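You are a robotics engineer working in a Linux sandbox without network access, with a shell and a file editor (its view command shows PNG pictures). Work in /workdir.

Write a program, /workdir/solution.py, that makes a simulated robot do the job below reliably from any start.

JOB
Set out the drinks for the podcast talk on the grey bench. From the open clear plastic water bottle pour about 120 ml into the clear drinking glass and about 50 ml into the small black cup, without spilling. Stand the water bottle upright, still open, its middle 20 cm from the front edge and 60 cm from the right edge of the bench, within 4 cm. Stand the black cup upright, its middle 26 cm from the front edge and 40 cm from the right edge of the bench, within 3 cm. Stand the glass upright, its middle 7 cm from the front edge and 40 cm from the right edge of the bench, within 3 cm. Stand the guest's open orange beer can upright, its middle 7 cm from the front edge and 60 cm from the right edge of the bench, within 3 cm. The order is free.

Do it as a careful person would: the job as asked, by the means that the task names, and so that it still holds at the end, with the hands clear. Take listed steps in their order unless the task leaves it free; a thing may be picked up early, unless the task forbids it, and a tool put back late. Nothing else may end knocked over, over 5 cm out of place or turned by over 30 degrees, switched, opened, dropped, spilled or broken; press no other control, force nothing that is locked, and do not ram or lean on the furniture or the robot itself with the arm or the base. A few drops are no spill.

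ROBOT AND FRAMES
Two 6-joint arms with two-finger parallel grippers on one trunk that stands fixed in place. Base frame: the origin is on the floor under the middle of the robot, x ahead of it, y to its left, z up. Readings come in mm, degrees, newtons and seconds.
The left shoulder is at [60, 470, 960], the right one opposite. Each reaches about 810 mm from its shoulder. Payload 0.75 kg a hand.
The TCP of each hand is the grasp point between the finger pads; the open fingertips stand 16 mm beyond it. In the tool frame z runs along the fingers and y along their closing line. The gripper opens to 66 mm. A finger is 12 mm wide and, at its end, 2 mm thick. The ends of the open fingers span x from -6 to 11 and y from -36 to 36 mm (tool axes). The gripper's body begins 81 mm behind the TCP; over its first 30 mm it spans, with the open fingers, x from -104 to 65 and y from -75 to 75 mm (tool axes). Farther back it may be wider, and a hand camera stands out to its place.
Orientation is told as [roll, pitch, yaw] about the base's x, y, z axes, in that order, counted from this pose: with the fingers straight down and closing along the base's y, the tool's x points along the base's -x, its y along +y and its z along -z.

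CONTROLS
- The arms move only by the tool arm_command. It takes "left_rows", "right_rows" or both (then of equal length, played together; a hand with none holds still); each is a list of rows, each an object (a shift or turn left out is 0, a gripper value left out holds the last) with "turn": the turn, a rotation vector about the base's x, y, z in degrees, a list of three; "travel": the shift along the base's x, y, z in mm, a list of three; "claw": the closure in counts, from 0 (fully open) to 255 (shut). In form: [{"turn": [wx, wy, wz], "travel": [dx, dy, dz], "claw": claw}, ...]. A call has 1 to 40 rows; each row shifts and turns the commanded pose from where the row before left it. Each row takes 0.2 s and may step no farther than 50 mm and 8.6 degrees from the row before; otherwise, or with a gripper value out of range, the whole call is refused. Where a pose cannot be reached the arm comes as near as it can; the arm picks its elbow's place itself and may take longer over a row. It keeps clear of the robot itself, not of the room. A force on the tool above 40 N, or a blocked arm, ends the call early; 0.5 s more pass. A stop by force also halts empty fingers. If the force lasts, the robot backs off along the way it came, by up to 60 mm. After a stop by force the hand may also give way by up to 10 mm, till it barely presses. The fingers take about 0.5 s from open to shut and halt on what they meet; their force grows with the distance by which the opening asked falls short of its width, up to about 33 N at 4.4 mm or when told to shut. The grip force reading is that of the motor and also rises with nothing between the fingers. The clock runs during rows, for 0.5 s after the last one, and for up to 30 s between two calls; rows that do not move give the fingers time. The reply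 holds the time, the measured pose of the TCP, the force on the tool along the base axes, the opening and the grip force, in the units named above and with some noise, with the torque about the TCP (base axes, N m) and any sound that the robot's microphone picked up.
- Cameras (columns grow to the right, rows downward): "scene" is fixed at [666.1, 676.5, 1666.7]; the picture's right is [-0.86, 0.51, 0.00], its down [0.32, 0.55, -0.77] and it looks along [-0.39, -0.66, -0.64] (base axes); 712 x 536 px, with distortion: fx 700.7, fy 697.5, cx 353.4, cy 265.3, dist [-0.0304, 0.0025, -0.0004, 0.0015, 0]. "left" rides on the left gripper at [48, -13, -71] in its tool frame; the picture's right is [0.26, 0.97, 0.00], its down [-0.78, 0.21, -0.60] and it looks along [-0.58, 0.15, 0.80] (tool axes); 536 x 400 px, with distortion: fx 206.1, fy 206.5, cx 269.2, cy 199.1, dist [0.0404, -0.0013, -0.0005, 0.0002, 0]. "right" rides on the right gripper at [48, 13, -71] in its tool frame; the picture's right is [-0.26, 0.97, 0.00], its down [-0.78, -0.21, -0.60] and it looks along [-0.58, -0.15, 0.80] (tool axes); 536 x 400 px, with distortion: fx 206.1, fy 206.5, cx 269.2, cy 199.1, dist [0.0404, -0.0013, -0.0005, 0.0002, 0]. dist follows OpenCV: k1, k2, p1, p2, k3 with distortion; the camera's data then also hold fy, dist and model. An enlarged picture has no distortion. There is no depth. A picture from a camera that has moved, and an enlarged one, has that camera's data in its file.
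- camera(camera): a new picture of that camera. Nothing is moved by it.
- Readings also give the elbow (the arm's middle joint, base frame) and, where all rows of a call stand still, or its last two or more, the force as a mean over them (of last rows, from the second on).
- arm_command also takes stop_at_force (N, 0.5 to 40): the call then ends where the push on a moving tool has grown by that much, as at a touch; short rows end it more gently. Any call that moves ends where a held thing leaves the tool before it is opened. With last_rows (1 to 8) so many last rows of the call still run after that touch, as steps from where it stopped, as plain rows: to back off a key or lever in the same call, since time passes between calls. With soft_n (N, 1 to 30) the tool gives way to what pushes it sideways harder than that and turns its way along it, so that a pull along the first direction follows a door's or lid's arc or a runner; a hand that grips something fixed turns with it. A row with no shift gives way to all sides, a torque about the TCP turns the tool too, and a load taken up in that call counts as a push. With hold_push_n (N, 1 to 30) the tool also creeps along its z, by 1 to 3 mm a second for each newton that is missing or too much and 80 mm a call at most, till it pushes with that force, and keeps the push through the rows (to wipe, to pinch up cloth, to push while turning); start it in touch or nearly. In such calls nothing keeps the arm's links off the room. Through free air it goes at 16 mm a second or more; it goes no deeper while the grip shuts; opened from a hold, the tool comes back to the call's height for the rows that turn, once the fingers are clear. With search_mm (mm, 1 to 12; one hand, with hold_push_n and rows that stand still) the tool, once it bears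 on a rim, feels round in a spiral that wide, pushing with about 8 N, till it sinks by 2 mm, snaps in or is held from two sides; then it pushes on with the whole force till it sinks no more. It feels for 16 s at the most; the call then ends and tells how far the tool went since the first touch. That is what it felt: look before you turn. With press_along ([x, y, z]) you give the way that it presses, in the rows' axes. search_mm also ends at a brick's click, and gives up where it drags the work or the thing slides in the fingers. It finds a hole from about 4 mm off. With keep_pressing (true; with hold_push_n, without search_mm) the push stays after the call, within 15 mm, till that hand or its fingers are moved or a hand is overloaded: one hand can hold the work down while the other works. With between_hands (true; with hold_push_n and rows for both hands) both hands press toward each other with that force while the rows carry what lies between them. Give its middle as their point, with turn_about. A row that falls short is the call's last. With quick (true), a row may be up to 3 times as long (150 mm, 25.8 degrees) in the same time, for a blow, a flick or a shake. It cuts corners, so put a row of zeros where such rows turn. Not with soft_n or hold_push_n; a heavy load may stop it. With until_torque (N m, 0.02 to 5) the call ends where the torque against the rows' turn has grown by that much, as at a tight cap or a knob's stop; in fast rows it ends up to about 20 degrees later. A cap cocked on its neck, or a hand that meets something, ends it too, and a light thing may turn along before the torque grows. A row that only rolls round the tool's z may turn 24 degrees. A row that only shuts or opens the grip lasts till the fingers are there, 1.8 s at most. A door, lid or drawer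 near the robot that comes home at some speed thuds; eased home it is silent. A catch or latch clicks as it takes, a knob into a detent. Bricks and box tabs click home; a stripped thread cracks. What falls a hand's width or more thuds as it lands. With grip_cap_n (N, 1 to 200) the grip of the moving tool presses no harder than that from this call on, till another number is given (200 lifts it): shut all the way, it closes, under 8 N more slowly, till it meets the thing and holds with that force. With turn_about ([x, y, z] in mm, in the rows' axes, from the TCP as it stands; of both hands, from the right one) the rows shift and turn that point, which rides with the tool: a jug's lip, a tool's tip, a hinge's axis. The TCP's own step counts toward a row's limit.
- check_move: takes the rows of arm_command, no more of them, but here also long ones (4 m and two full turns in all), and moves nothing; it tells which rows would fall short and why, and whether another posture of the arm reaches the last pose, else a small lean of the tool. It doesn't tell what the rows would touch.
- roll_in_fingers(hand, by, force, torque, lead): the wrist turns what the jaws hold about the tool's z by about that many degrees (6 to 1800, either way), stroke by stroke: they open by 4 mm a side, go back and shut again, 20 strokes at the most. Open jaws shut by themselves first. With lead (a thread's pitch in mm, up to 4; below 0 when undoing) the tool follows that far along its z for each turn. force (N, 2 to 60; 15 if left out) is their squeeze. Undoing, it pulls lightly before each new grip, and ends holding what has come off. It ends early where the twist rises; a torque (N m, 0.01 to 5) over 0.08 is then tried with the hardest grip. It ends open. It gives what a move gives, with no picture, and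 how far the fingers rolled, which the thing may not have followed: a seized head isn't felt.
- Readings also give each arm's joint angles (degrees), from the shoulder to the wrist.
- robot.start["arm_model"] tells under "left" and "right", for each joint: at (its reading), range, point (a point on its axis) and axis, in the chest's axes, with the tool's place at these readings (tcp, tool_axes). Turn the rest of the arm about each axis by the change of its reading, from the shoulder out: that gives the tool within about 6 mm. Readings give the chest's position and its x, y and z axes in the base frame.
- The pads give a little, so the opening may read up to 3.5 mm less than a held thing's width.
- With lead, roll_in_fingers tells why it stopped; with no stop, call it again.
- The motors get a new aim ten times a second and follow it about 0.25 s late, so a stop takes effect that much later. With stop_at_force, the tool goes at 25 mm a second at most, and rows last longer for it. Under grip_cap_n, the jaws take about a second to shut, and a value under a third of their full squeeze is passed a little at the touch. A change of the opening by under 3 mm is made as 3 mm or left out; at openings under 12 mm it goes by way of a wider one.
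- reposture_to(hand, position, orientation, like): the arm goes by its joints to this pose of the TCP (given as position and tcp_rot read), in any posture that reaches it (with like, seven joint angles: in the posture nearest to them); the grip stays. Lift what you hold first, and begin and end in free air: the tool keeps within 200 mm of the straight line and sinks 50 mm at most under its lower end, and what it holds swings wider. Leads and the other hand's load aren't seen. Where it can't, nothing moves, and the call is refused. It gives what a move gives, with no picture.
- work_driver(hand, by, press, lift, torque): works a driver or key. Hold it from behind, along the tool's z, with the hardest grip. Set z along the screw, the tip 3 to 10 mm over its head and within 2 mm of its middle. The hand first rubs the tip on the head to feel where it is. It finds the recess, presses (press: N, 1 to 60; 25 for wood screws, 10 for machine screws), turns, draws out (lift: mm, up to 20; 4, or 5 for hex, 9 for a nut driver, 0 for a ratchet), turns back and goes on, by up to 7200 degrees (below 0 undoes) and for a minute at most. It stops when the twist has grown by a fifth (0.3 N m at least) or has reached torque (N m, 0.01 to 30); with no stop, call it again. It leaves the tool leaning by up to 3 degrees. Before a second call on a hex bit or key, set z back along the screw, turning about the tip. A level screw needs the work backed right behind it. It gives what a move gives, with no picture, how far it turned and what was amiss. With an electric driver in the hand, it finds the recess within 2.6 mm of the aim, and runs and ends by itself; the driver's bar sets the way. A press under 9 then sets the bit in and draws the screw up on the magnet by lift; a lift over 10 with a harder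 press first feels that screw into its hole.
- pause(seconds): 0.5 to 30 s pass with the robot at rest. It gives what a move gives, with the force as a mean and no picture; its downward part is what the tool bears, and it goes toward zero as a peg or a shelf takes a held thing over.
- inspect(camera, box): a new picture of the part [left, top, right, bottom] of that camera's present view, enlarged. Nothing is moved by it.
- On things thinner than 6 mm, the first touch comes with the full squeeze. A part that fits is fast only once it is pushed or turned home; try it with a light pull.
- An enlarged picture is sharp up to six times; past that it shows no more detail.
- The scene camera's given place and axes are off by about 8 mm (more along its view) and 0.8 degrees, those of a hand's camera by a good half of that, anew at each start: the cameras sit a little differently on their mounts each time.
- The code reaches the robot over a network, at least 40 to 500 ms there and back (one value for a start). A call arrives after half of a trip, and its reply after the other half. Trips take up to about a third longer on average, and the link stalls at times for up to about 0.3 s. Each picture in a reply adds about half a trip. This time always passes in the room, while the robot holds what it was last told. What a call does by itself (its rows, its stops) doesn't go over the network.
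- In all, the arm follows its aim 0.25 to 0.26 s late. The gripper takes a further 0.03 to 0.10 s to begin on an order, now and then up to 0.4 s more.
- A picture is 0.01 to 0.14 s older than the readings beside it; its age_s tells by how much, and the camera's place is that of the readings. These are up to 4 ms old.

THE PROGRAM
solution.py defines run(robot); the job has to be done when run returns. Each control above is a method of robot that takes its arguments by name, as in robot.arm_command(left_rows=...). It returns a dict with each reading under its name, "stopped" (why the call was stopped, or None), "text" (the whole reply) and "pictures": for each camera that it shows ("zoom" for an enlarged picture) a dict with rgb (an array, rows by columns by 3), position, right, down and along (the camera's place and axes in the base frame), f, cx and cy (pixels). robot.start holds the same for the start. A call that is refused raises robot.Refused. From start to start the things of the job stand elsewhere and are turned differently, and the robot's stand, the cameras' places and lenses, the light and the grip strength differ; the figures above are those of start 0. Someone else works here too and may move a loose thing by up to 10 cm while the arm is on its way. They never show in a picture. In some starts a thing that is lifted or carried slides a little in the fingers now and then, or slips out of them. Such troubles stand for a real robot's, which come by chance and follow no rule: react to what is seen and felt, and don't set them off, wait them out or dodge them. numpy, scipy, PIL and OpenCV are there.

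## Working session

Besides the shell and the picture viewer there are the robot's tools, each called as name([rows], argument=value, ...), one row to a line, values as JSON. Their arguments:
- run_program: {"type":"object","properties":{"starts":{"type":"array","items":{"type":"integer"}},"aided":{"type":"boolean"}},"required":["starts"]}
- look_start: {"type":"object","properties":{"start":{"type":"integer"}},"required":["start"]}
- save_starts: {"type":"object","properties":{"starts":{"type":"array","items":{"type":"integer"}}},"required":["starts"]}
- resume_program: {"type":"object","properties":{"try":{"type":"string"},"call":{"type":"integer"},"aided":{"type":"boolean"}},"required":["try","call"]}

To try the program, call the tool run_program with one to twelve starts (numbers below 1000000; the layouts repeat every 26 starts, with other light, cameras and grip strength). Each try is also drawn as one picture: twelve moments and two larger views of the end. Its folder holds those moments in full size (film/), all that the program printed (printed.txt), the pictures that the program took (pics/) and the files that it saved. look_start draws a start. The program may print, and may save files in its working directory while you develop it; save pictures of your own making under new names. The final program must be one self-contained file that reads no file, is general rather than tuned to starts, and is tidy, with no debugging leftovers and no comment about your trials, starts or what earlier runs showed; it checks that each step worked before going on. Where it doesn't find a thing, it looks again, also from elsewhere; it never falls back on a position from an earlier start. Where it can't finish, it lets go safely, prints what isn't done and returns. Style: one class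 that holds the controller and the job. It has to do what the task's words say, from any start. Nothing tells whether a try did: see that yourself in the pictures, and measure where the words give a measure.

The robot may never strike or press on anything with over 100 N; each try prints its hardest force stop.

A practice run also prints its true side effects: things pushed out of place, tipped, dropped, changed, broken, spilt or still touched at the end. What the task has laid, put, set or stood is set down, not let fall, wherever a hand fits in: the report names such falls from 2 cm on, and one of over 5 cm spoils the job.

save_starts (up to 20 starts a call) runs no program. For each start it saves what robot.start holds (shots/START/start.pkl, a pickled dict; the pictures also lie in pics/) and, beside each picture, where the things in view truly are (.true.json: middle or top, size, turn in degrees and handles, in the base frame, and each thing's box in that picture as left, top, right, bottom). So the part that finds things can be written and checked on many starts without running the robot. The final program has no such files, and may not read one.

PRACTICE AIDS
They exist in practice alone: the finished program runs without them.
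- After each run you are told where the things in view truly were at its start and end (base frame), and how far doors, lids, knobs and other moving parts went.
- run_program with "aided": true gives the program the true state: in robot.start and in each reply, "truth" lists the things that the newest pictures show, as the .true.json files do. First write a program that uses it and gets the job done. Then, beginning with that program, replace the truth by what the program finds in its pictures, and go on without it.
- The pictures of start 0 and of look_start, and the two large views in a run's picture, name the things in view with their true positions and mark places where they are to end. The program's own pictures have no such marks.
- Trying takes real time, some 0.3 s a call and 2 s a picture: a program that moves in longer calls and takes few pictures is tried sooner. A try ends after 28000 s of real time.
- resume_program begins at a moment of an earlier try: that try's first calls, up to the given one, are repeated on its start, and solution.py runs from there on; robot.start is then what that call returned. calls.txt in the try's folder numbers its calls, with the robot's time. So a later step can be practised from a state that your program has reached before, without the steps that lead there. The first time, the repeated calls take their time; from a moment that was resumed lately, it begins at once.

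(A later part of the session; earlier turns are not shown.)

```bash
cd /workdir; cat src/00_head.py src/10_motion.py
```

```text
"""Sets out the drinks on the bench: pours water into a glass and a cup and stands
glass, cup, bottle and can on their places.

Lengths are in mm, angles in degrees, volumes in ml, all in the robot's base frame.
"""
import itertools

import cv2
import numpy as np
from scipy.optimize import least_squares
from scipy.spatial.transform import Rotation

# The arms: link lengths, joint ranges, and the signs that turn readings into model angles.
SHOULDER = {"left": np.array([60.0, 470.0, 960.0]), "right": np.array([60.0, -470.0, 960.0])}
UPPER_ARM, FOREARM, HAND, ELBOW_KINK = 305.9, 300.0, 199.7, 11.25
JOINT_RANGE = np.array([[-175, 175], [-104, 70], [2, 178], [-175, 175], [-105, 126], [-175, 175.0]])
JOINT_SIGN = {"right": np.ones(6), "left": np.array([-1, 1, 1, -1, 1, -1.0])}
FINGERS_DOWN = np.diag([-1.0, 1.0, -1.0])
WRIST_TO_TOOL = np.array([[0, 0, 1.0], [0, 1, 0], [-1, 0, 0]])
CAMERA_PLACE = {"left": np.array([48, -13, -71.0]), "right": np.array([48, 13, -71.0])}
CAMERA_AXES = {hand: np.array([[-0.2588 * s, 0.9659, 0.0], [-0.7799, -0.209 * s, -0.59],
                               [-0.57, -0.1527 * s, 0.8074]]).T for hand, s in (("left", -1), ("right", 1))}
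# Where the open fingers hide the right hand camera's view, as tangents of the view angles.
FINGER_SHADOWS = [[(-1.5, 0.05), (-0.30, -0.17), (-0.17, -0.08), (-0.32, 1.1), (-1.5, 1.1)],
                  [(1.5, -0.26), (0.27, -0.35), (0.27, -0.08), (0.82, 1.1), (1.5, 1.1)]]
UP = np.array([0.0, 0.0, 1.0])
BENCH = 915.0

# Postures from which the hand cameras look the bench over; they turn every wrist joint both ways.
SURVEY = {
    "right": [(22, -38, 112, -22, 95, 80), (12, -26, 100, -14, 90, 112), (5, -45, 128, 36, 62, -49),
              (18, -20, 91, 8, 72, -106), (21, 15, 42, 17, 105, -66), (16, -26, 108, 40, 41, 56),
              (40, -40, 122, -45, 42, 110), (53, 1, 67, -5, 89, 58), (45, 5, 62, -25, 75, -45)],
    "left": [(-15, -21, 95, -31, 91, -15), (-32, -38, 118, -18, 55, 22), (-36, -13, 85, -1, 69, 94),
             (-42, 15, 45, -10, 100, 40), (-25, -19, 103, -45, 38, -49), (-50, -30, 115, 45, 42, -110),
             (-57, 10, 55, -1, 85, -38), (-50, 5, 62, 25, 75, 45)]}
REST = np.array([0.0, -35.0, 100.0, 0.0, 70.0, 0.0])


def turn(vector):
    """Rotation matrix of a rotation vector in degrees."""
    return cv2.Rodrigues(np.radians(np.asarray(vector, float)))[0]


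def turn_vector(matrix):
    return Rotation.from_matrix(matrix).as_rotvec(degrees=True)


def unit(vector):
    return vector / np.linalg.norm(vector, axis=-1, keepdims=True)


def heading(azimuth):
    return np.array([np.cos(np.radians(azimuth)), np.sin(np.radians(azimuth)), 0.0])


def bearing(vector):
    return np.degrees(np.arctan2(vector[1], vector[0]))


def pointing(azimuth, dip):
    """Tool axes with the fingers along an azimuth, dipped below the level, closing level."""
    return turn([0, 0, azimuth]) @ turn([0, dip - 90, 0]) @ FINGERS_DOWN


def links(hand, q):
    """Elbow, wrist, TCP and tool axes of an arm at the joint angles q."""
    waist = turn([0, 0, q[0]])
    elbow = SHOULDER[hand] + waist @ turn([0, q[1] + ELBOW_KINK, 0])[:, 2] * UPPER_ARM
    forearm = waist @ turn([0, q[1] + q[2] - 90, 0])
    wrist = elbow + forearm[:, 0] * FOREARM
    axes = forearm @ turn([q[3], 0, 0]) @ turn([0, q[4], 0]) @ turn([q[5], 0, 0]) @ WRIST_TO_TOOL
    return elbow, wrist, wrist + axes[:, 2] * HAND, axes


def forward(hand, q):
    return links(hand, q)[2:]


def inverse(hand, place, axes, branch):
    """Joint angles for a tool pose, with the wrist bent the way of branch's sign; None if too far."""
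    wrist = place - axes[:, 2] * HAND - SHOULDER[hand]
    cosine = (wrist @ wrist - UPPER_ARM ** 2 - FOREARM ** 2) / (2 * UPPER_ARM * FOREARM)
    if abs(cosine) > 1:
        return None
    bend = np.arccos(cosine)
    rise = (np.arctan2(wrist[2], np.hypot(*wrist[:2]))
            + np.arctan2(FOREARM * np.sin(bend), UPPER_ARM + FOREARM * cosine))
    q = [bearing(wrist), 90 - np.degrees(rise) - ELBOW_KINK, np.degrees(bend) + ELBOW_KINK]
    rest = (turn([0, 0, q[0]]) @ turn([0, q[1] + q[2] - 90, 0])).T @ axes @ WRIST_TO_TOOL.T
    sign = 1 if branch >= 0 else -1
    return np.r_[q, np.degrees([np.arctan2(sign * rest[1, 0], -sign * rest[2, 0]),
                                sign * np.arccos(np.clip(rest[0, 0], -1, 1)),
                                np.arctan2(sign * rest[0, 1], sign * rest[0, 2])])]


def joint_room(q):
    """Degrees left before a joint reaches its limit or the wrist is straight."""
    if q is None:
        return -np.inf
    return min((q - JOINT_RANGE[:, 0]).min(), (JOINT_RANGE[:, 1] - q).min(), abs(q[4]) - 5)


def project(view, points):
    """Pixels of base-frame points in a view; points behind the camera land far outside."""
    local = (np.asarray(points, float) - view["place"]) @ view["axes"]
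    plane = np.where(local[..., 2:] > 5, local[..., :2] / np.maximum(local[..., 2:], 5), 9.0)
    return view["centre"] + plane * view["focal"]


def sight(view, pixels):
    """Base-frame unit rays through pixels of a view."""
    plane = (np.asarray(pixels, float) - view["centre"]) / view["focal"]
    return unit(np.concatenate([plane, np.ones_like(plane[..., :1])], -1)) @ view["axes"].T


class DrinksJob:
    """The controller of both arms and the cameras, and the job itself."""

    def __init__(self, robot):
        self.robot = robot
        self.state = robot.start
        self.joint_error = {hand: np.zeros(6) for hand in SHOULDER}
        self.mount_error = {camera: np.zeros(6) for camera in ("left", "right", "scene")}
        self.command = {hand: None for hand in SHOULDER}
        self.friction = {hand: np.zeros((2, 6)) for hand in SHOULDER}
        self.load = {hand: 0.0 for hand in SHOULDER}

    # ------------------------------------------------------------------ motion

    def read_joints(self, hand):
        """Joint angles as the motors count them, taken from the steadier pose reading."""
        angles = np.delete(self.state[hand + "_joint angles"], 2) * JOINT_SIGN[hand]
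        axes = Rotation.from_euler("xyz", self.state[hand + "_tcp_rot"], degrees=True).as_matrix()
        q = inverse(hand, np.array(self.state[hand + "_position"]), axes @ FINGERS_DOWN, angles[4])
        return q if q is not None and np.abs(q - angles).max() < 1 else angles

    def joints(self, hand):
        return self.read_joints(hand) + self.joint_error[hand]

    def pose(self, hand):
        return forward(hand, self.joints(hand))

    def opening(self, hand):
        return self.state[hand + "_gripper_width"]

    def reposture(self, hand, q):
        """Moves through free air to a posture, which may lie on the wrist's other branch."""
        q = q - self.joint_error[hand]
        place, axes = forward(hand, q)
        self.state = self.robot.reposture_to(
            hand=hand, position=place.tolist(), like=np.insert(q * JOINT_SIGN[hand], 2, 0).tolist(),
            orientation=Rotation.from_matrix(axes @ FINGERS_DOWN).as_euler("xyz", degrees=True).tolist())
        self.command[hand] = q

    def lead(self, hand, q):
        """How far each joint's command has to lie from it to move it down (row 0) or up (row 1)."""
        height = forward(hand, q)[0][2]
        lever = np.array([forward(hand, q + step)[0][2] - height for step in np.eye(6) * 0.0573])
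        bare = np.array([[-0.2, -0.75 - 2.8 * abs(lever[1]), -0.5 - 1.1 * abs(lever[2]), -0.2, -0.3, -0.2],
                         [0.2, 0.0, 0.1, 0.4, 0.2, 0.3]])
        weight = self.load[hand] * lever * [0, 0.3, 0.3, 1.5, 1.5, 1.5]
        return bare + weight + 0.4 * np.abs(weight) * [[-1], [1]] + self.friction[hand]

    def send(self, hand, commands, claw=None):
        """Plays joint commands, one row each or more where a row would be too long."""
        rows = []
        place, axes = forward(hand, self.command[hand])
        for q in commands:
            next_place, next_axes = forward(hand, q)
            travel, twist = next_place - place, turn_vector(next_axes @ axes.T)
            count = int(max(np.linalg.norm(travel) / 49, np.linalg.norm(twist) / 8.5)) + 1
            row = {"travel": (travel / count).tolist(), "turn": (twist / count).tolist()}
            rows += [row if claw is None else {**row, "claw": claw}] * count
            place, axes = next_place, next_axes
        self.command[hand] = commands[-1]
        for first in range(0, len(rows), 40):
            self.state = self.robot.arm_command(**{hand + "_rows": rows[first:first + 40]})
            if self.state["stopped"] or "out of reach" in self.state["text"]:
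                self.command[hand] = self.read_joints(hand)
                return False
        return True

    def follow(self, hand, postures, claw=None):
        """Runs through postures, leading each joint by its sag and friction. False if stopped."""
        start = self.joints(hand)
        anchor, way, commands = start, np.zeros(6, int), []
        for q in postures:
            moving = np.abs(q - anchor) > [0.03, 0.12, 0.12, 0.15, 0.12, 0.1]
            way = np.where(moving, np.sign(q - anchor), way).astype(int)
            anchor = np.where(moving, q, anchor)
            down, up = self.lead(hand, q)
            lead = np.where(way > 0, up, np.where(way < 0, down, (up + down) / 2))
            commands.append(q - self.joint_error[hand] + lead)
        if not self.send(hand, commands, claw):
            return False
        miss = np.clip(postures[-1] - self.joints(hand), -1, 1)
        for joint in np.flatnonzero(way):
            self.friction[hand][int(way[joint] > 0), joint] += 0.6 * miss[joint]
        self.friction[hand] = np.clip(self.friction[hand], -1, 1)
        return True

    def line(self, hand, start, place, axes, step=30, pivot=np.zeros(3)):
        """Postures along which the tool point pivot runs straight from start to a pose; None if it can't."""
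        first_place, first_axes = forward(hand, start)
        twist = turn_vector(axes @ first_axes.T)
        count = int(max(np.linalg.norm(place - first_place) / step, np.linalg.norm(twist) / (2 + step / 8))) + 1
        begin, end = first_place + first_axes @ pivot, place + axes @ pivot
        postures = []
        for share in np.arange(1, count + 1) / count:
            between = turn(twist * share) @ first_axes
            q = inverse(hand, begin + (end - begin) * share - between @ pivot, between, start[4])
            if joint_room(q) < 2 or np.abs(q - (postures or [start])[-1]).max() > 60:
                return None
            postures.append(q)
        return postures

    def move(self, hand, place, axes, step=30, within=None, pivot=np.zeros(3), claw=None):
        """Straight move, step mm a row, corrected until it ends within so many mm. False if stopped."""
        for _ in range(1 if within is None else 6):
            postures = self.line(hand, self.joints(hand), place, axes, step, pivot)
            if postures is None:
                raise RuntimeError(f"the {hand} arm can't reach {np.round(place)}")
            if not self.follow(hand, postures, claw):
                return False
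            if within is None or np.linalg.norm((self.pose(hand)[0] - place) * [1, 1, 0.4]) < within:
                break
        return True

    def grip(self, hand, width):
        """Sets the opening; 0 shuts with the whole force."""
        self.send(hand, [self.command[hand]] * 3, claw=int(round(255 * (1 - width / 66))))
```

```bash
cd /workdir; cat src/20_cam.py src/30_calib.py dev/dbg.py dev/x.sh dev/e12.py dev/tc.py
```

```text
    # ----------------------------------------------------------------- cameras

    def photograph(self, camera, box=None):
        """A new view of a camera, or of a box in it; free of distortion, with its true pose."""
        if box is None:
            picture = self.robot.camera(camera=camera)["pictures"][camera]
        else:
            picture = self.robot.inspect(camera=camera, box=[int(v) for v in box])["pictures"]["zoom"]
        focal = np.array([picture["f"], picture.get("fy", picture["f"])])
        image = np.ascontiguousarray(picture["rgb"])
        if "dist" in picture:
            lens = np.array([[focal[0], 0, picture["cx"]], [0, focal[1], picture["cy"]], [0, 0, 1]])
            maps = cv2.initUndistortRectifyMap(lens, np.asarray(picture["dist"]), None, lens,
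                                               image.shape[1::-1], cv2.CV_32FC1)
            image = cv2.remap(image, *maps, cv2.INTER_CUBIC, borderMode=cv2.BORDER_REPLICATE)
        axes = Rotation.from_matrix(np.stack([picture[k] for k in ("right", "down", "along")], 1)).as_matrix()
        view = {"camera": camera, "image": image, "focal": focal,
                "centre": np.array([picture["cx"], picture["cy"]]),
                "read": (np.asarray(picture["position"], float), axes),
                "joints": None if camera == "scene" else self.read_joints(camera)}
        self.correct(view)
        return view

    def correct(self, view):
        """Puts a view's camera where the joint and mount errors found so far say it truly was."""
        camera, (place, axes) = view["camera"], view["read"]
        mount = self.mount_error[camera]
        if camera == "scene":
            view["place"], view["axes"] = place + mount[:3], turn(mount[3:]) @ axes
            return
        read_place, read_axes = forward(camera, view["joints"])
        true_place, true_axes = forward(camera, view["joints"] + self.joint_error[camera])
        view["place"] = true_place + true_axes @ (read_axes.T @ (place - read_place) + mount[:3])
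        view["axes"] = true_axes @ turn(mount[3:]) @ read_axes.T @ axes

    def enlarge(self, view, point, radius):
        """An enlarged view of a ball round a point, from a camera that stands as it did for view."""
        height, width = view["image"].shape[:2]
        half = radius * view["focal"][0] / ((point - view["place"]) @ view["axes"][:, 2])
        half = np.clip(half / height, 1 / 12, 0.5) * np.array([width, height])
        middle = np.clip(project(view, point), half, [width, height] - half)
        return self.photograph(view["camera"], np.round(np.r_[middle - half, middle + half]))

    def looking(self, hand, eye, target, roll=0.0, above=10.0):
        """Tool pose that has the hand's camera at eye and target so many degrees off the fingers' side."""
        ray = unit(np.asarray(target, float) - eye)
        axes = pointing(bearing(ray), np.degrees(np.arcsin(-ray[2])) + 35.2 - above)
        seen = axes @ CAMERA_AXES[hand] @ [0, -np.sin(np.radians(above)), np.cos(np.radians(above))]
        axes = turn(ray * roll) @ Rotation.align_vectors([ray], [seen])[0].as_matrix() @ axes
        return eye - axes @ CAMERA_PLACE[hand], axes

    @staticmethod
    def unhidden(view):
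        """Mask of the pixels that the camera's own open fingers and the picture's border leave free."""
        mask = np.zeros(view["image"].shape[:2], np.uint8)
        mask[6:-6, 6:-6] = 1
        if view["camera"] != "scene":
            mirror = [1 if view["camera"] == "right" else -1, 1]
            for shadow in FINGER_SHADOWS:
                outline = view["centre"] + np.multiply(shadow, mirror) * view["focal"]
                cv2.fillPoly(mask, [outline.astype(np.int32)], 0)
        return mask

    @staticmethod
    def brightness(view):
        """A view's brightness, evened out between dim and bright light."""
        grey = view["image"].astype(np.float32).mean(2) + 2
        return np.clip(255 * (grey / np.percentile(grey, 98)) ** 0.6, 0, 255).astype(np.float32)

    # -------------------------------------------------------- self-calibration

    def landmarks(self, view):
        """Keypoint rays and descriptors, and the end rays of straight edges, in the camera's axes."""
        grey, mask = self.brightness(view).astype(np.uint8), self.unhidden(view)
        own = dict(view, axes=np.eye(3))
        points, descriptors = cv2.SIFT_create(900, contrastThreshold=0.018).detectAndCompute(grey, mask)
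        descriptors = np.sqrt(descriptors / descriptors.sum(1, keepdims=True))
        ends = cv2.createLineSegmentDetector(cv2.LSD_REFINE_STD, 0.8, 0.7, 1.5).detect(grey)[0]
        ends = ends.reshape(-1, 2, 2) + 0.125
        length = np.linalg.norm(ends[:, 0] - ends[:, 1], axis=1)
        inner = np.clip(ends[:, :1] + np.array([[0.15], [0.5], [0.85]]) * (ends[:, 1:] - ends[:, :1]),
                        0, np.array(grey.shape[::-1]) - 1).astype(int)
        ends = ends[(length > 22) & mask[inner[..., 1], inner[..., 0]].all(1)]
        return sight(own, [np.subtract(p.pt, 0.25) for p in points]), descriptors, sight(own, ends)

    @staticmethod
    def pair_up(views, marks, gate):
        """Keypoints that look alike in two views and whose rays meet within gate degrees."""
        pairs = []
        for i, j in itertools.combinations(range(len(views)), 2):
            base = views[j]["place"] - views[i]["place"]
            one, two = marks[i][0] @ views[i]["axes"].T, marks[j][0] @ views[j]["axes"].T
            off = np.cross(unit(base), one) @ two.T
            ahead = (one @ unit(base))[:, None] - two @ unit(base)
            parallax = one @ two.T
            slack = np.radians(gate)
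            possible = (np.abs(off) < slack) & (ahead > -slack) & (parallax > 0.35)
            likeness = np.where(possible, marks[i][1] @ marks[j][1].T, 0)
            second, first = np.sort(np.c_[likeness, np.zeros(len(one))], 1)[:, -2:].T
            best = likeness.argmax(1)
            sure = ((first > 0.88) & (1 - first < 0.6 * (1 - np.maximum(second, 0.8)))
                    & (likeness.argmax(0)[best] == np.arange(len(one))))
            pairs += [(i, j, *marks[i][0][k], *marks[j][0][best[k]]) for k in np.flatnonzero(sure)]
        pairs = np.array(pairs).reshape(-1, 8)
        return pairs[:, 0].astype(int), pairs[:, 1].astype(int), pairs[:, 2:5], pairs[:, 5:]

    def calibrate(self, views):
        """Finds the joints' zero errors and the cameras' mount errors from a set of views.

        The rays to one spot have to meet, and most straight edges of the room run along
        the base's axes. Returns how many keypoint pairs agree with the result.
        """
        marks = [self.landmarks(view) for view in views]
        owner = np.concatenate([np.full(len(mark[2]), k) for k, mark in enumerate(marks)])
        ends = np.concatenate([mark[2] for mark in marks])
        sheets, middles = np.cross(ends[:, 0], ends[:, 1]), unit(ends.sum(1))
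        sharpness = np.array([view["focal"][0] for view in views]).clip(None, 400) / 206
        hand_spread = [0.8, 0.25, 0.35, 2.5, 2.5, 2.5, 4, 4, 4, 0.4, 0.4, 0.4]
        spread = np.array(hand_spread * 2 + [8, 8, 8, 0.8, 0.8, 0.8])

        def adopt(errors):
            for hand, part in (("left", errors[:12]), ("right", errors[12:24])):
                self.joint_error[hand], self.mount_error[hand] = part[:6], part[6:]
            self.mount_error["scene"] = errors[24:]
            for view in views:
                self.correct(view)
            return np.array([view["place"] for view in views]), np.array([view["axes"] for view in views])

        def misfit(errors, first, second, one, two):
            places, axes = adopt(errors)
            one, two = np.einsum("nij,nj->ni", axes[first], one), np.einsum("nij,nj->ni", axes[second], two)
            base = unit(places[second] - places[first])
            lever = np.hypot(np.linalg.norm(np.cross(base, one), axis=1) / sharpness[second],
                             np.linalg.norm(np.cross(base, two), axis=1) / sharpness[first])
            apart = np.einsum("ni,ni->n", np.cross(base, one), two) / (lever + 0.05)
            across = np.sqrt(np.maximum(1 - np.einsum("nij,nj->ni", axes[owner], middles) ** 2, 0.02))
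            skew = np.einsum("nij,nj->ni", axes[owner], sheets) / across * sharpness[owner, None] / 1.5
            return np.degrees(np.r_[apart, skew[np.arange(len(skew)), np.abs(skew).argmin(1)]])

        errors = np.zeros(len(spread))
        adopt(errors)
        for gate, scales in ((7.0, (3.0, 2.0, 1.2, 0.8, 0.5, 0.3)), (1.0, (0.3, 0.2, 0.15)), (0.5, (0.12,) * 4)):
            pairs = self.pair_up(views, marks, gate)
            for scale in scales:
                residual = misfit(errors, *pairs)
                slope = np.array([misfit(errors + step, *pairs) - residual for step in np.diag(spread / 1000)]).T * 1000
                scale = np.r_[np.full(len(pairs[0]), scale), np.full(len(owner), min(scale, 0.07 + scale / 5))]
                shift = np.zeros(len(spread))
                for _ in range(8):
                    weight = 1.5 / scale ** 2 / (1 + ((residual + slope @ shift) / scale) ** 2 / 2) ** 2
                    shift = -np.linalg.solve((slope.T * weight) @ slope + np.eye(len(spread)),
                                             (slope.T * weight) @ residual + errors / spread)
                errors = errors + shift * spread
            adopt(errors)
        self.cov = np.linalg.inv((slope.T * weight) @ slope + np.eye(len(spread))) * np.outer(spread, spread)
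        return int((np.abs(misfit(errors, *pairs)[:len(pairs[0])]) < 0.2).sum())


import pickle
np.set_printoptions(suppress=True,linewidth=200,precision=1)
_LOG=[]
def lp(*a): _LOG.append(' '.join(str(np.round(x,2) if isinstance(x,(float,np.floating)) else x) for x in a))
NAMES={'bottle':'water bottle','glass':'glass','cup':'mixing cup','can':'open beer can'}
CAL={10:dict(right=[5.6,1.8,-2,-.5,0,.2,-.4,-.1,.5,1.7,-1.4,1.5],left=[-3.3,.8,-5.2,.3,.3,0,1.1,-.2,0,-2.9,-.7,.5]),
     4:dict(right=[-.9,-.6,2.5,.1,-.1,-.2,.6,-.1,-.2,-1.8,-1.6,-1.5],left=[-1.9,-2.3,7,.4,-.2,.2,0,-.3,.3,-.2,.7,2.8])}
class Spy:
    def __init__(s,r): s.r=r; s.truth={}; s.n=0; s.Refused=r.Refused; s.start=r.start; s.take(r.start)
    def take(s,x):
        for t in x.get('truth') or []: s.truth[t['name']]=t
        if 'time_s' in x: s.t=x['time_s']
        return x
    def __getattr__(s,k):
        def f(**a):
            s.n+=1; x=s.take(getattr(s.r,k)(**a))
            if x.get('stopped'): lp('STOPPED',s.n,x['stopped'])
            for l in x['text'].split('\n'):
                if any(w in l for w in('sound','reach','short','slip','left the','heard')): lp('TEXT',s.n,l[:200])
            return x
        return f
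class Dbg(DrinksJob):
    def __init__(s,robot):
        super().__init__(Spy(robot)); s.views=[]; s.tag=''
    def cal(s,k):
        for h in SHOULDER: s.mount_error[h]=np.array(CAL[k][h][:6],float); s.joint_error[h]=np.array(CAL[k][h][6:],float)
    def photograph(s,camera,box=None):
        v=super().photograph(camera,box); v['tag']=s.tag; v['box']=box; v['call']=s.robot.n; v['truth']=dict(s.robot.truth); v['t']=s.robot.t
        v['tool']={h:s.pose(h) for h in SHOULDER}; v['width']={h:s.opening(h) for h in SHOULDER}; s.views.append(v); return v
    def move(s,hand,place,axes,*a,**k):
        n=s.robot.n; r=super().move(hand,place,axes,*a,**k); p,R=s.pose(hand)
        lp(f'#{s.robot.n} t{s.robot.t} move',hand[0],s.robot.n-n,place,'miss',p-place,turn_vector(R@axes.T),'q',s.joints(hand).round(0),'w',s.opening(hand)); return r
    def grip(s,hand,width):
        r=super().grip(hand,width); lp(f'#{s.robot.n} grip',hand[0],width,'->',s.opening(hand),s.state[hand+'_grip_force'],s.pose(hand)[0]); return r
    def txy(s,n): return np.r_[s.robot.truth[NAMES[n]]['centre'][:2],BENCH]
    def tr(s,n):
        t=s.robot.truth[NAMES[n]]; lp('   truth',n,t['centre'],'tilt',t['tilt'],'yaw',t['yaw'],t['foot_top_z'])
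    def save(s):
        pickle.dump(s.views,open('views.pkl','wb')); open('log.txt','w').write('\n'.join(_LOG)+'\n')
        pickle.dump(dict(je=s.joint_error,me=s.mount_error),open('cal.pkl','wb'))
def run(robot):
    d=Dbg(robot)
    try: body(d)
    finally: d.save()
#!/bin/sh
# experiment build: src parts (without the tail) + dbg + dev/$1.py
cd /workdir; cat $(ls src/*.py | grep -v 99_) dev/dbg.py > dev/core.py; cat dev/core.py dev/$1.py > solution.py; python3 -m py_compile solution.py
def body(d):
    for h in ('right','left'):
        for i,q in enumerate(SURVEY[h]):
            d.reposture(h,np.array(q,float)); d.tag=f'survey {i}'; d.photograph(h)
        d.reposture(h,REST)
    d.tag='survey'; d.photograph('scene')
import sys,time; sys.path.insert(0,'/workdir/dev')
from geo import *
class R0: start={}
def calibrated(run,n=None):
    V=[v for v in load(run) if v['tag'].startswith('survey')][:n]; J=DrinksJob(R0()); t=time.time(); k=J.calibrate(V); J.k=k; J.dt=time.time()-t; return J,V
if __name__=='__main__':
  np.set_printoptions(precision=2)
  for run in sys.argv[1:]:
    J,V=calibrated(run); sd=np.sqrt(np.diag(J.cov)); print(run,'pairs',J.k,'t',round(J.dt,1))
    for h,o in(('left',0),('right',12)): print('  ',h[0],J.joint_error[h],J.mount_error[h],'sd',sd[o:o+12])
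    print('   s',J.mount_error['scene'],sd[24:])
```

```bash
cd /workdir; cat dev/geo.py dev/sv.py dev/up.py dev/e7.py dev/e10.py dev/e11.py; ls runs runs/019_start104
```

```text
import sys,glob,pickle; sys.path.insert(0,'/workdir/dev')
from core import *
from mont import mont
def load(r): return pickle.load(open(glob.glob(f'/workdir/runs/{r}*/views.pkl')[0],'rb'))
def rect(v,c,x0,x1,z0,z1,s=4):
    """view resampled on the upright plane through the axis at c that faces the camera"""
    k=unit((c-v['place'])*[1,1,0]); e=np.cross(k,UP)
    X,Z=np.meshgrid(np.arange(x0,x1,1/s),np.arange(z1,z0,-1/s)); P=c+X[...,None]*e+Z[...,None]*UP
    uv=project(v,P).astype(np.float32); return cv2.remap(v['image'],uv[...,0],uv[...,1],cv2.INTER_CUBIC)
def norm8(im,g=1.4): im=im.astype(np.float32); return (255*np.clip(im/np.percentile(im,99.5),0,1)**(1/g)).astype(np.uint8)
def circ(c,r,z,n=90):
    a=np.linspace(0,2*np.pi,n); return c+np.c_[r*np.cos(a),r*np.sin(a),np.full(n,z)]
def dots(im,v,P,col=(255,0,0),s=1):
    for u in project(v,P)*s+(s-1)/2: cv2.circle(im,tuple(np.round(np.clip(u,-9999,9999)*8).astype(int)),6,col,-1,cv2.LINE_AA,3)
import sys,pickle,cv2,numpy as np,glob,argparse
sys.path.insert(0,'/workdir/dev'); from mont import mont
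a=argparse.ArgumentParser(); a.add_argument('run'); a.add_argument('sel',nargs='?',default=':'); a.add_argument('-c',type=int,default=4); a.add_argument('-H',type=int,default=300); a.add_argument('-g',type=float,default=1.5); a.add_argument('-k',default='')
a=a.parse_args(); V=list(enumerate(pickle.load(open(glob.glob(f'/workdir/runs/{a.run}*/views.pkl')[0],'rb'))))
V=[(i,v) for i,v in V if a.k in v['camera']+('Z' if v['box'] is not None else 'F')+':'+v['tag']]
S=[]
for s in a.sel.split(','): S+=eval(f'V[{s}]') if ':' in s else [V[int(s)]]
ims=[]
for i,v in S:
    im=v['image'][...,::-1]; im=cv2.resize(im,(int(im.shape[1]*a.H/im.shape[0]),a.H),interpolation=cv2.INTER_AREA if a.H<im.shape[0] else cv2.INTER_CUBIC)
    im=(255*(im/255.)**(1/a.g)).astype(np.uint8); cv2.putText(im,f"{i} {v['camera'][0]} {v['tag']}",(4,14),0,.45,(0,255,255),1); ims.append(im)
mont(ims,'/workdir/dev/m.png',a.c); print(len(V),'views')
import sys; sys.path.insert(0,'/workdir/dev')
from geo import *
def upright(v,c,half,s,zc):
    k=unit(c+UP*zc-v['place']); e=unit(np.cross(k,UP)); w=np.cross(e,k)
    X,Z=np.meshgrid(np.arange(-half[0],half[0],1/s),np.arange(half[1],-half[1],-1/s)); P=c+UP*zc+X[...,None]*e+Z[...,None]*w
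    uv=project(v,P).astype(np.float32); return cv2.remap(v['image'],uv[...,0],uv[...,1],cv2.INTER_CUBIC)
RIM={'glass':(39,92),'cup':(31,50)}
def carry(d,n,goal,s,dip=60):
    h='right'; c=d.txy(n); r,H=RIM[n]
    def pose(c):
        az=bearing(c-SHOULDER[h]); R=pointing(az,dip); return c+R[:,1]*s*r+UP*(H-8)+heading(az)*2,R
    p,R=pose(c)
    hov=lambda p:(np.r_[p[:2],1110]-heading(bearing(p-SHOULDER[h]))*70,pointing(bearing(p-SHOULDER[h]),48))
    d.reposture(h,inverse(h,*hov(p),1)); d.grip(h,30)
    d.move(h,p-R[:,2]*50,R,within=2); d.tag=n+' pre'; v=d.photograph(h)
    d.move(h,p,R,step=10,within=2); d.grip(h,0); d.tag=n+' grip'; d.photograph(h); d.enlarge(d.sc,c+UP*H,90); d.tr(n)
    d.load[h]=2.0 if n=='glass' else .3
    d.move(h,p+UP*20,R,step=6,within=3); d.photograph(h); d.tr(n)
    p2,R2=pose(goal); d.move(h,p2+UP*20,R2,step=20,within=3); d.photograph(h); d.tr(n)
    d.move(h,p2-UP*3,R2,step=4); d.load[h]=0; d.grip(h,30)
    d.move(h,p2-R2[:,2]*50,R2,step=10); d.photograph(h); d.tr(n)
    d.move(h,*hov(p2))
def body(d):
    d.cal(10); d.sc=d.photograph('scene')
    carry(d,'cup',np.array([370,-20,BENCH]),-1,60)
    carry(d,'glass',np.array([360,-200,BENCH]),-1,55)
    carry(d,'cup',np.array([550,-200,BENCH]),-1,60)
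def body(d):
    d.cal(10); d.sc=d.photograph('scene'); h='left'
    def go(c,goal,z,dip):
        az=bearing(c-SHOULDER[h]); R=pointing(az,dip); p=c+UP*z
        d.reposture(h,inverse(h,c+UP*200-heading(az)*50,R,1)); d.grip(h,66); d.tag='can'; d.photograph(h)
        d.move(h,c+UP*135,R,step=15,within=1); d.photograph(h)
        d.move(h,p,R,step=4); d.tr('can'); d.enlarge(d.sc,c+UP*90,80)
        d.grip(h,0); d.photograph(h); d.tr('can'); d.load[h]=3
        d.move(h,p+UP*20,R,step=5); d.photograph(h); d.tr('can')
        R2=pointing(bearing(goal-SHOULDER[h]),dip); d.move(h,goal+UP*(z+20),R2,step=10); d.robot.pause(seconds=10); d.photograph(h); d.tr('can')
        d.move(h,goal+UP*(z-3),R2,step=4); d.load[h]=0; d.grip(h,66); d.tr('can'); d.move(h,goal+UP*140,R2,step=5); d.photograph(h); d.tr('can')
        d.move(h,goal+UP*200-R2[:,2]*50,R2)
    go(np.array([364,99,BENCH]),np.array([360,0,BENCH]),85,45)
    go(d.txy('can'),np.array([364,99,BENCH]),110,45)
def yellow(im):
    f=im.astype(np.float32)+3; f=f/np.median(f.reshape(-1,3),0); r,g,b=f.transpose(2,0,1)
    return (b<.5*g)&(r<1.6*g)&(r>.9*g)&(g>.35)
def ring(v,P,rad=45):
    m=yellow(v['image']).astype(np.uint8); u=project(v,P); k=v['focal'][0]/((P-v['place'])@v['axes'][:,2])
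    Y,X=np.nonzero(m); ok=np.hypot(X-u[0],Y-u[1])<rad*k
    if ok.sum()<8: return None
    H=cv2.convexHull(np.c_[X,Y][ok].astype(np.float32)); M=cv2.moments(H); return np.array([M['m10'],M['m01']])/M['m00']
def body(d):
    d.cal(10); h='right'; d.sc=d.photograph('scene'); DIP=15
    b=np.array([552,12,BENCH]); G=np.array([366,-200,BENCH]); C=np.array([548,-209,BENCH])
    az=bearing(b-SHOULDER[h])-15; u=heading(az); R=pointing(az,DIP)
    d.reposture(h,inverse(h,b-u*130+UP*230,pointing(az,20),-1)); d.grip(h,66)
    d.move(h,b-u*100+UP*185,R,within=3); d.move(h,b+UP*185+u*3,R,step=15,within=1)
    d.move(h,b+UP*90+u*3,R,step=6); d.tr('bottle')
    d.grip(h,0); d.tag='b grip'; d.photograph(h); d.tr('bottle'); d.load[h]=3.
    p0,Ra=d.pose(h); S=dict(grip=Ra.T@(b+UP*(p0[2]-BENCH)-p0),ring=Ra.T@(b+UP*199.3-p0))
    d.move(h,p0+UP*20,R,step=6,within=4); d.photograph(h); d.tr('bottle')
    def watch(V,el,z):
        for dist in range(200,420,20):
            k=heading(bearing(SHOULDER['left']-V)+8); eye=V+k*dist+UP*(z+dist*np.tan(np.radians(el)))
            for br in (1,-1):
                q=inverse('left',*d.looking('left',eye,V+UP*z,-90,20),br)
                if joint_room(q)>12 and max(abs(q[3]),abs(q[5]))<150 and min(links('left',q)[2][2],eye[2])>1030: return q
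    def at(V,az,t,H):
        u=heading(az); left=heading(az+90); ax=unit(S['ring']-S['grip']*[1,0,1]); Q0=pointing(az,DIP)
        Q=turn(-u*t)@Q0; t2=t+t-np.degrees(np.arctan2(Q@ax@left,(Q@ax)[2])); Q=turn(-u*t2)@Q0
        lip=S['ring']+ax*13.2+Q0.T@left*11; a=np.radians(t)
        z=max(H+18+45*np.cos(a),22+213*np.cos(a)+20*np.sin(a))
        return V+UP*z-Q@lip,Q,lip
    def tri(vl):
        p,Q=d.pose(h); P=p+Q@S['ring']; vr=d.photograph(h); a=ring(vr,P); c=ring(vl,P)
        if a is None or c is None: lp('no ring',a,c); return
        r1=sight(vr,a); r2=sight(vl,c); s=np.linalg.lstsq(np.c_[r1,-r2],vl['place']-vr['place'],rcond=None)[0]; X=vr['place']+r1*s[0]
        lp('ring',Q.T@(X-p),'was',S['ring'],'gap',np.linalg.norm(X-vl['place']-r2*s[1])); S['ring']=Q.T@(X-p)
    def tilt(): return np.degrees(np.arccos((d.pose(h)[1]@unit(S['ring']-S['grip']*[1,0,1]))[2]))
    first=True
    for V,H,name,els,T,sw in [(G,92,'glass',(20,30,42),[80,84.5,86,88,90],-12),(C,50,'cup',(32,42,52),[85,91.5,93,95],-12)]:
        azg=bearing(V-SHOULDER[h])+sw; p,Q,lip=at(V,azg,60,H)
        if first: [d.move(h,np.r_[w,p0[2]+40],pointing(bearing(np.r_[w,0]-SHOULDER[h])-12,DIP),step=20) for w in ([552,12],[640,-150],[630,-290],[520,-340])]; first=False
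        else: d.move(h,d.pose(h)[0]+UP*40,d.pose(h)[1]); d.move(h,p+UP*30,Q,step=15)
        d.move(h,p,Q,step=15)
        W=[watch(V,el,H/2) for el in els]; lp(W); d.reposture('left',W[1]); d.tag='tri'; tri(d.photograph('left'))
        for t in T:
            p,Q,lip=at(V,azg,min(t,T[0]),H); d.move(h,p,Q,step=10,pivot=lip)
            p,Q,lip=at(V,azg,t,H); d.move(h,p,Q,step=10,pivot=lip); t1=tilt(); d.robot.pause(seconds=1.)
            d.tag=f'{name} flow {t}'; vl=d.photograph('left'); tri(d.enlarge(vl,V+UP*(H*.7+10),90))
            d.state=d.robot.pause(seconds=2.); lp(name,t,'tilt',t1,tilt()); d.tr('bottle')
            p,Q,lip=at(V,azg,T[0]-3,H); d.move(h,p,Q,step=30,pivot=lip)
            for el,q in zip(els,W):
                if q is None: continue
                d.reposture('left',q); d.tag=f'{name} {t} el{el}'; v=dict(vl,joints=None); tp,tR=d.pose('left'); v['place']=tp+tR@(CAMERA_PLACE['left']+d.mount_error['left'][:3]); v['axes']=tR@CAMERA_AXES['left']
                d.enlarge(v,V+UP*H/2,H*.3+35)
        p,Q,lip=at(V,azg,60,H); d.move(h,p,Q,step=15,pivot=lip)
runs:
003_start3
004_start4
005_start10
005_start4
006_start10
007_start10
008_start10
009_start10
010_start10
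011_start10
011_start4
011_start5
012_start10
013_start10
014_start10
015_start10
016_start10
017_start10
018_start10
019_start104
019_start111
019_start117
019_start119

runs/019_start104:
cal.pkl
calls.txt
film
film.png
log.txt
pics
printed.txt
solution.py
views.pkl
```

View /workdir/start0/pics/000_scene.png

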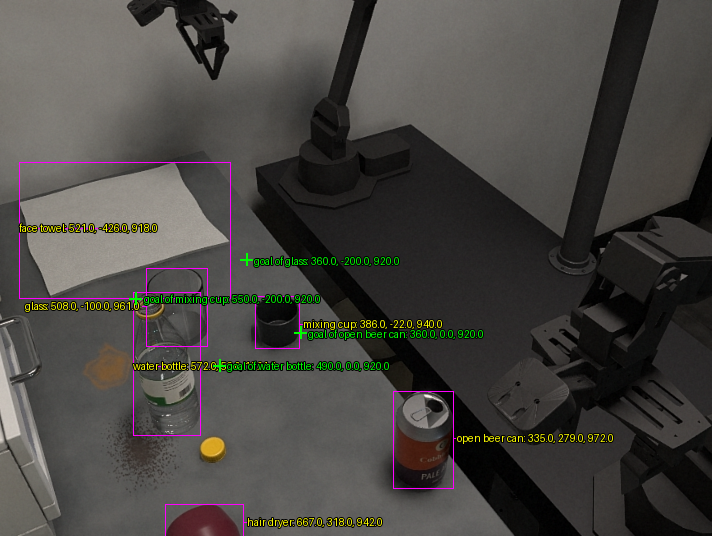

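```bash
cd /workdir; python3 dev/sv.py 019_start104 : -c 5 -H 260; cat runs/019_start104/calls.txt | tail -3
```

```text
18 views
35 40.7 s camera
36 42.6 s reposture_to
37 42.9 s camera
```

View /workdir/dev/m.png

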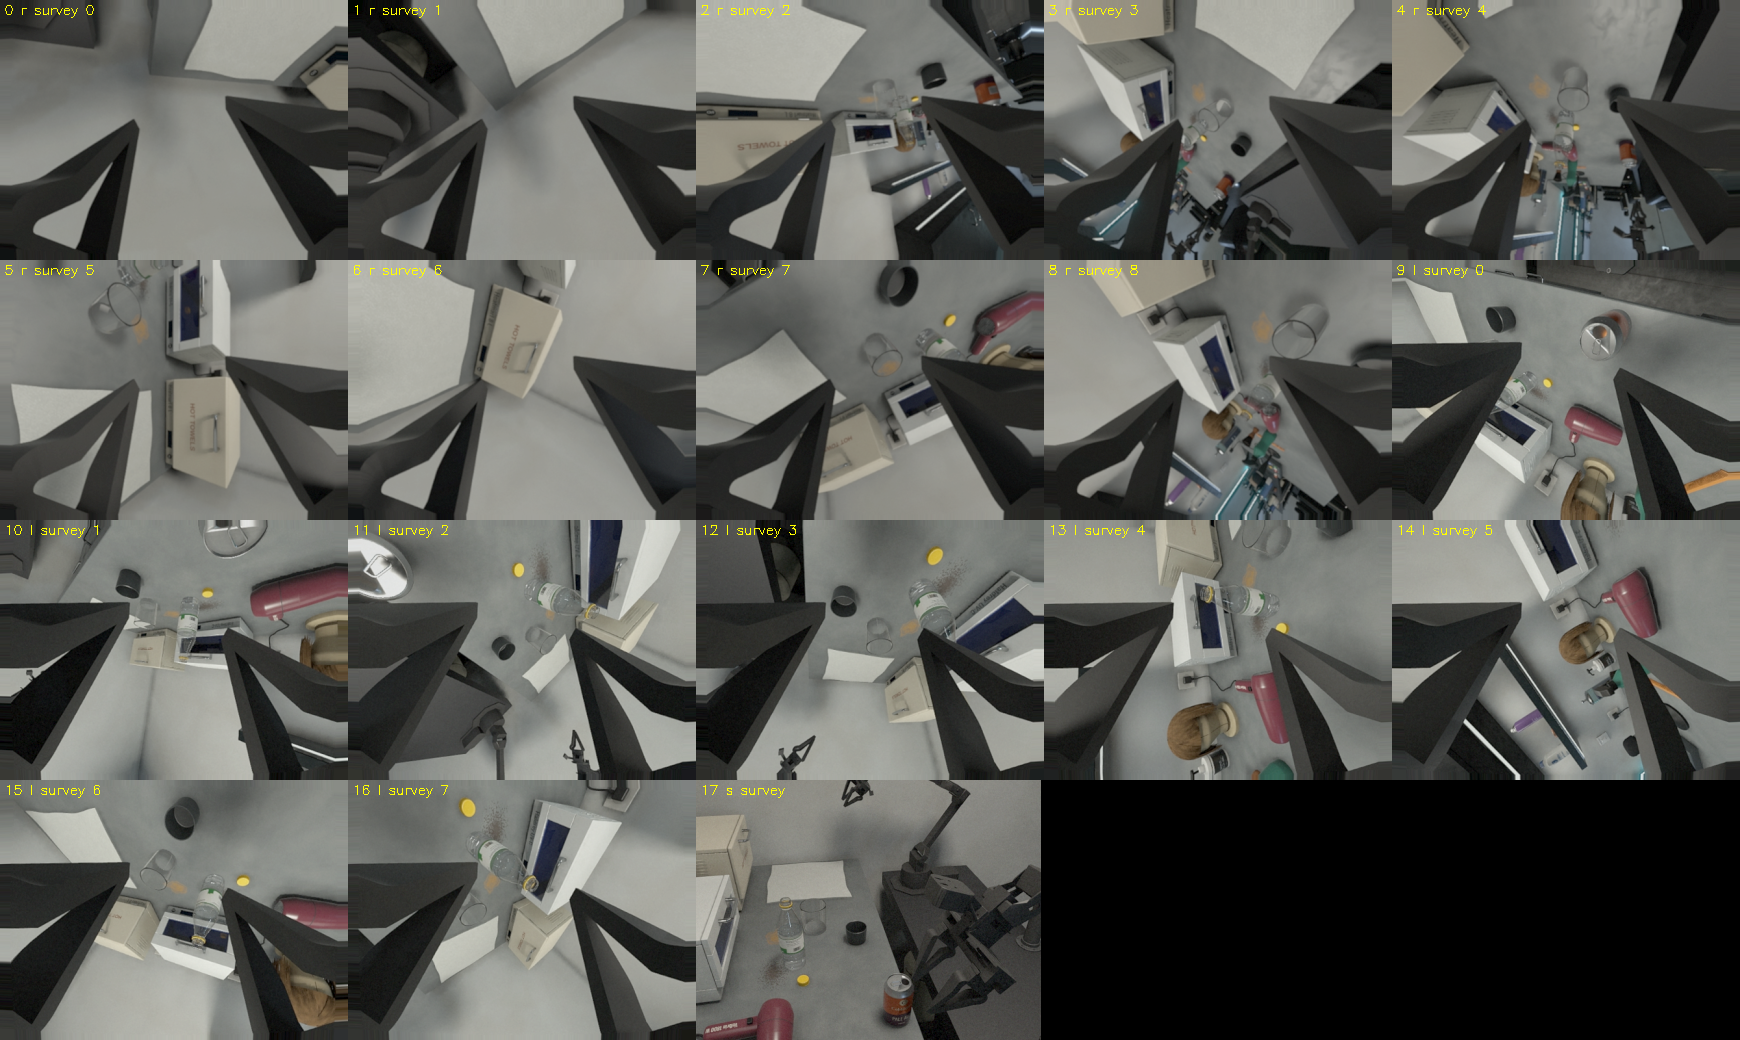

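```bash
cd /workdir; python3 dev/sv.py 015 : -c 5 -H 280 
```

```text
19 views
```

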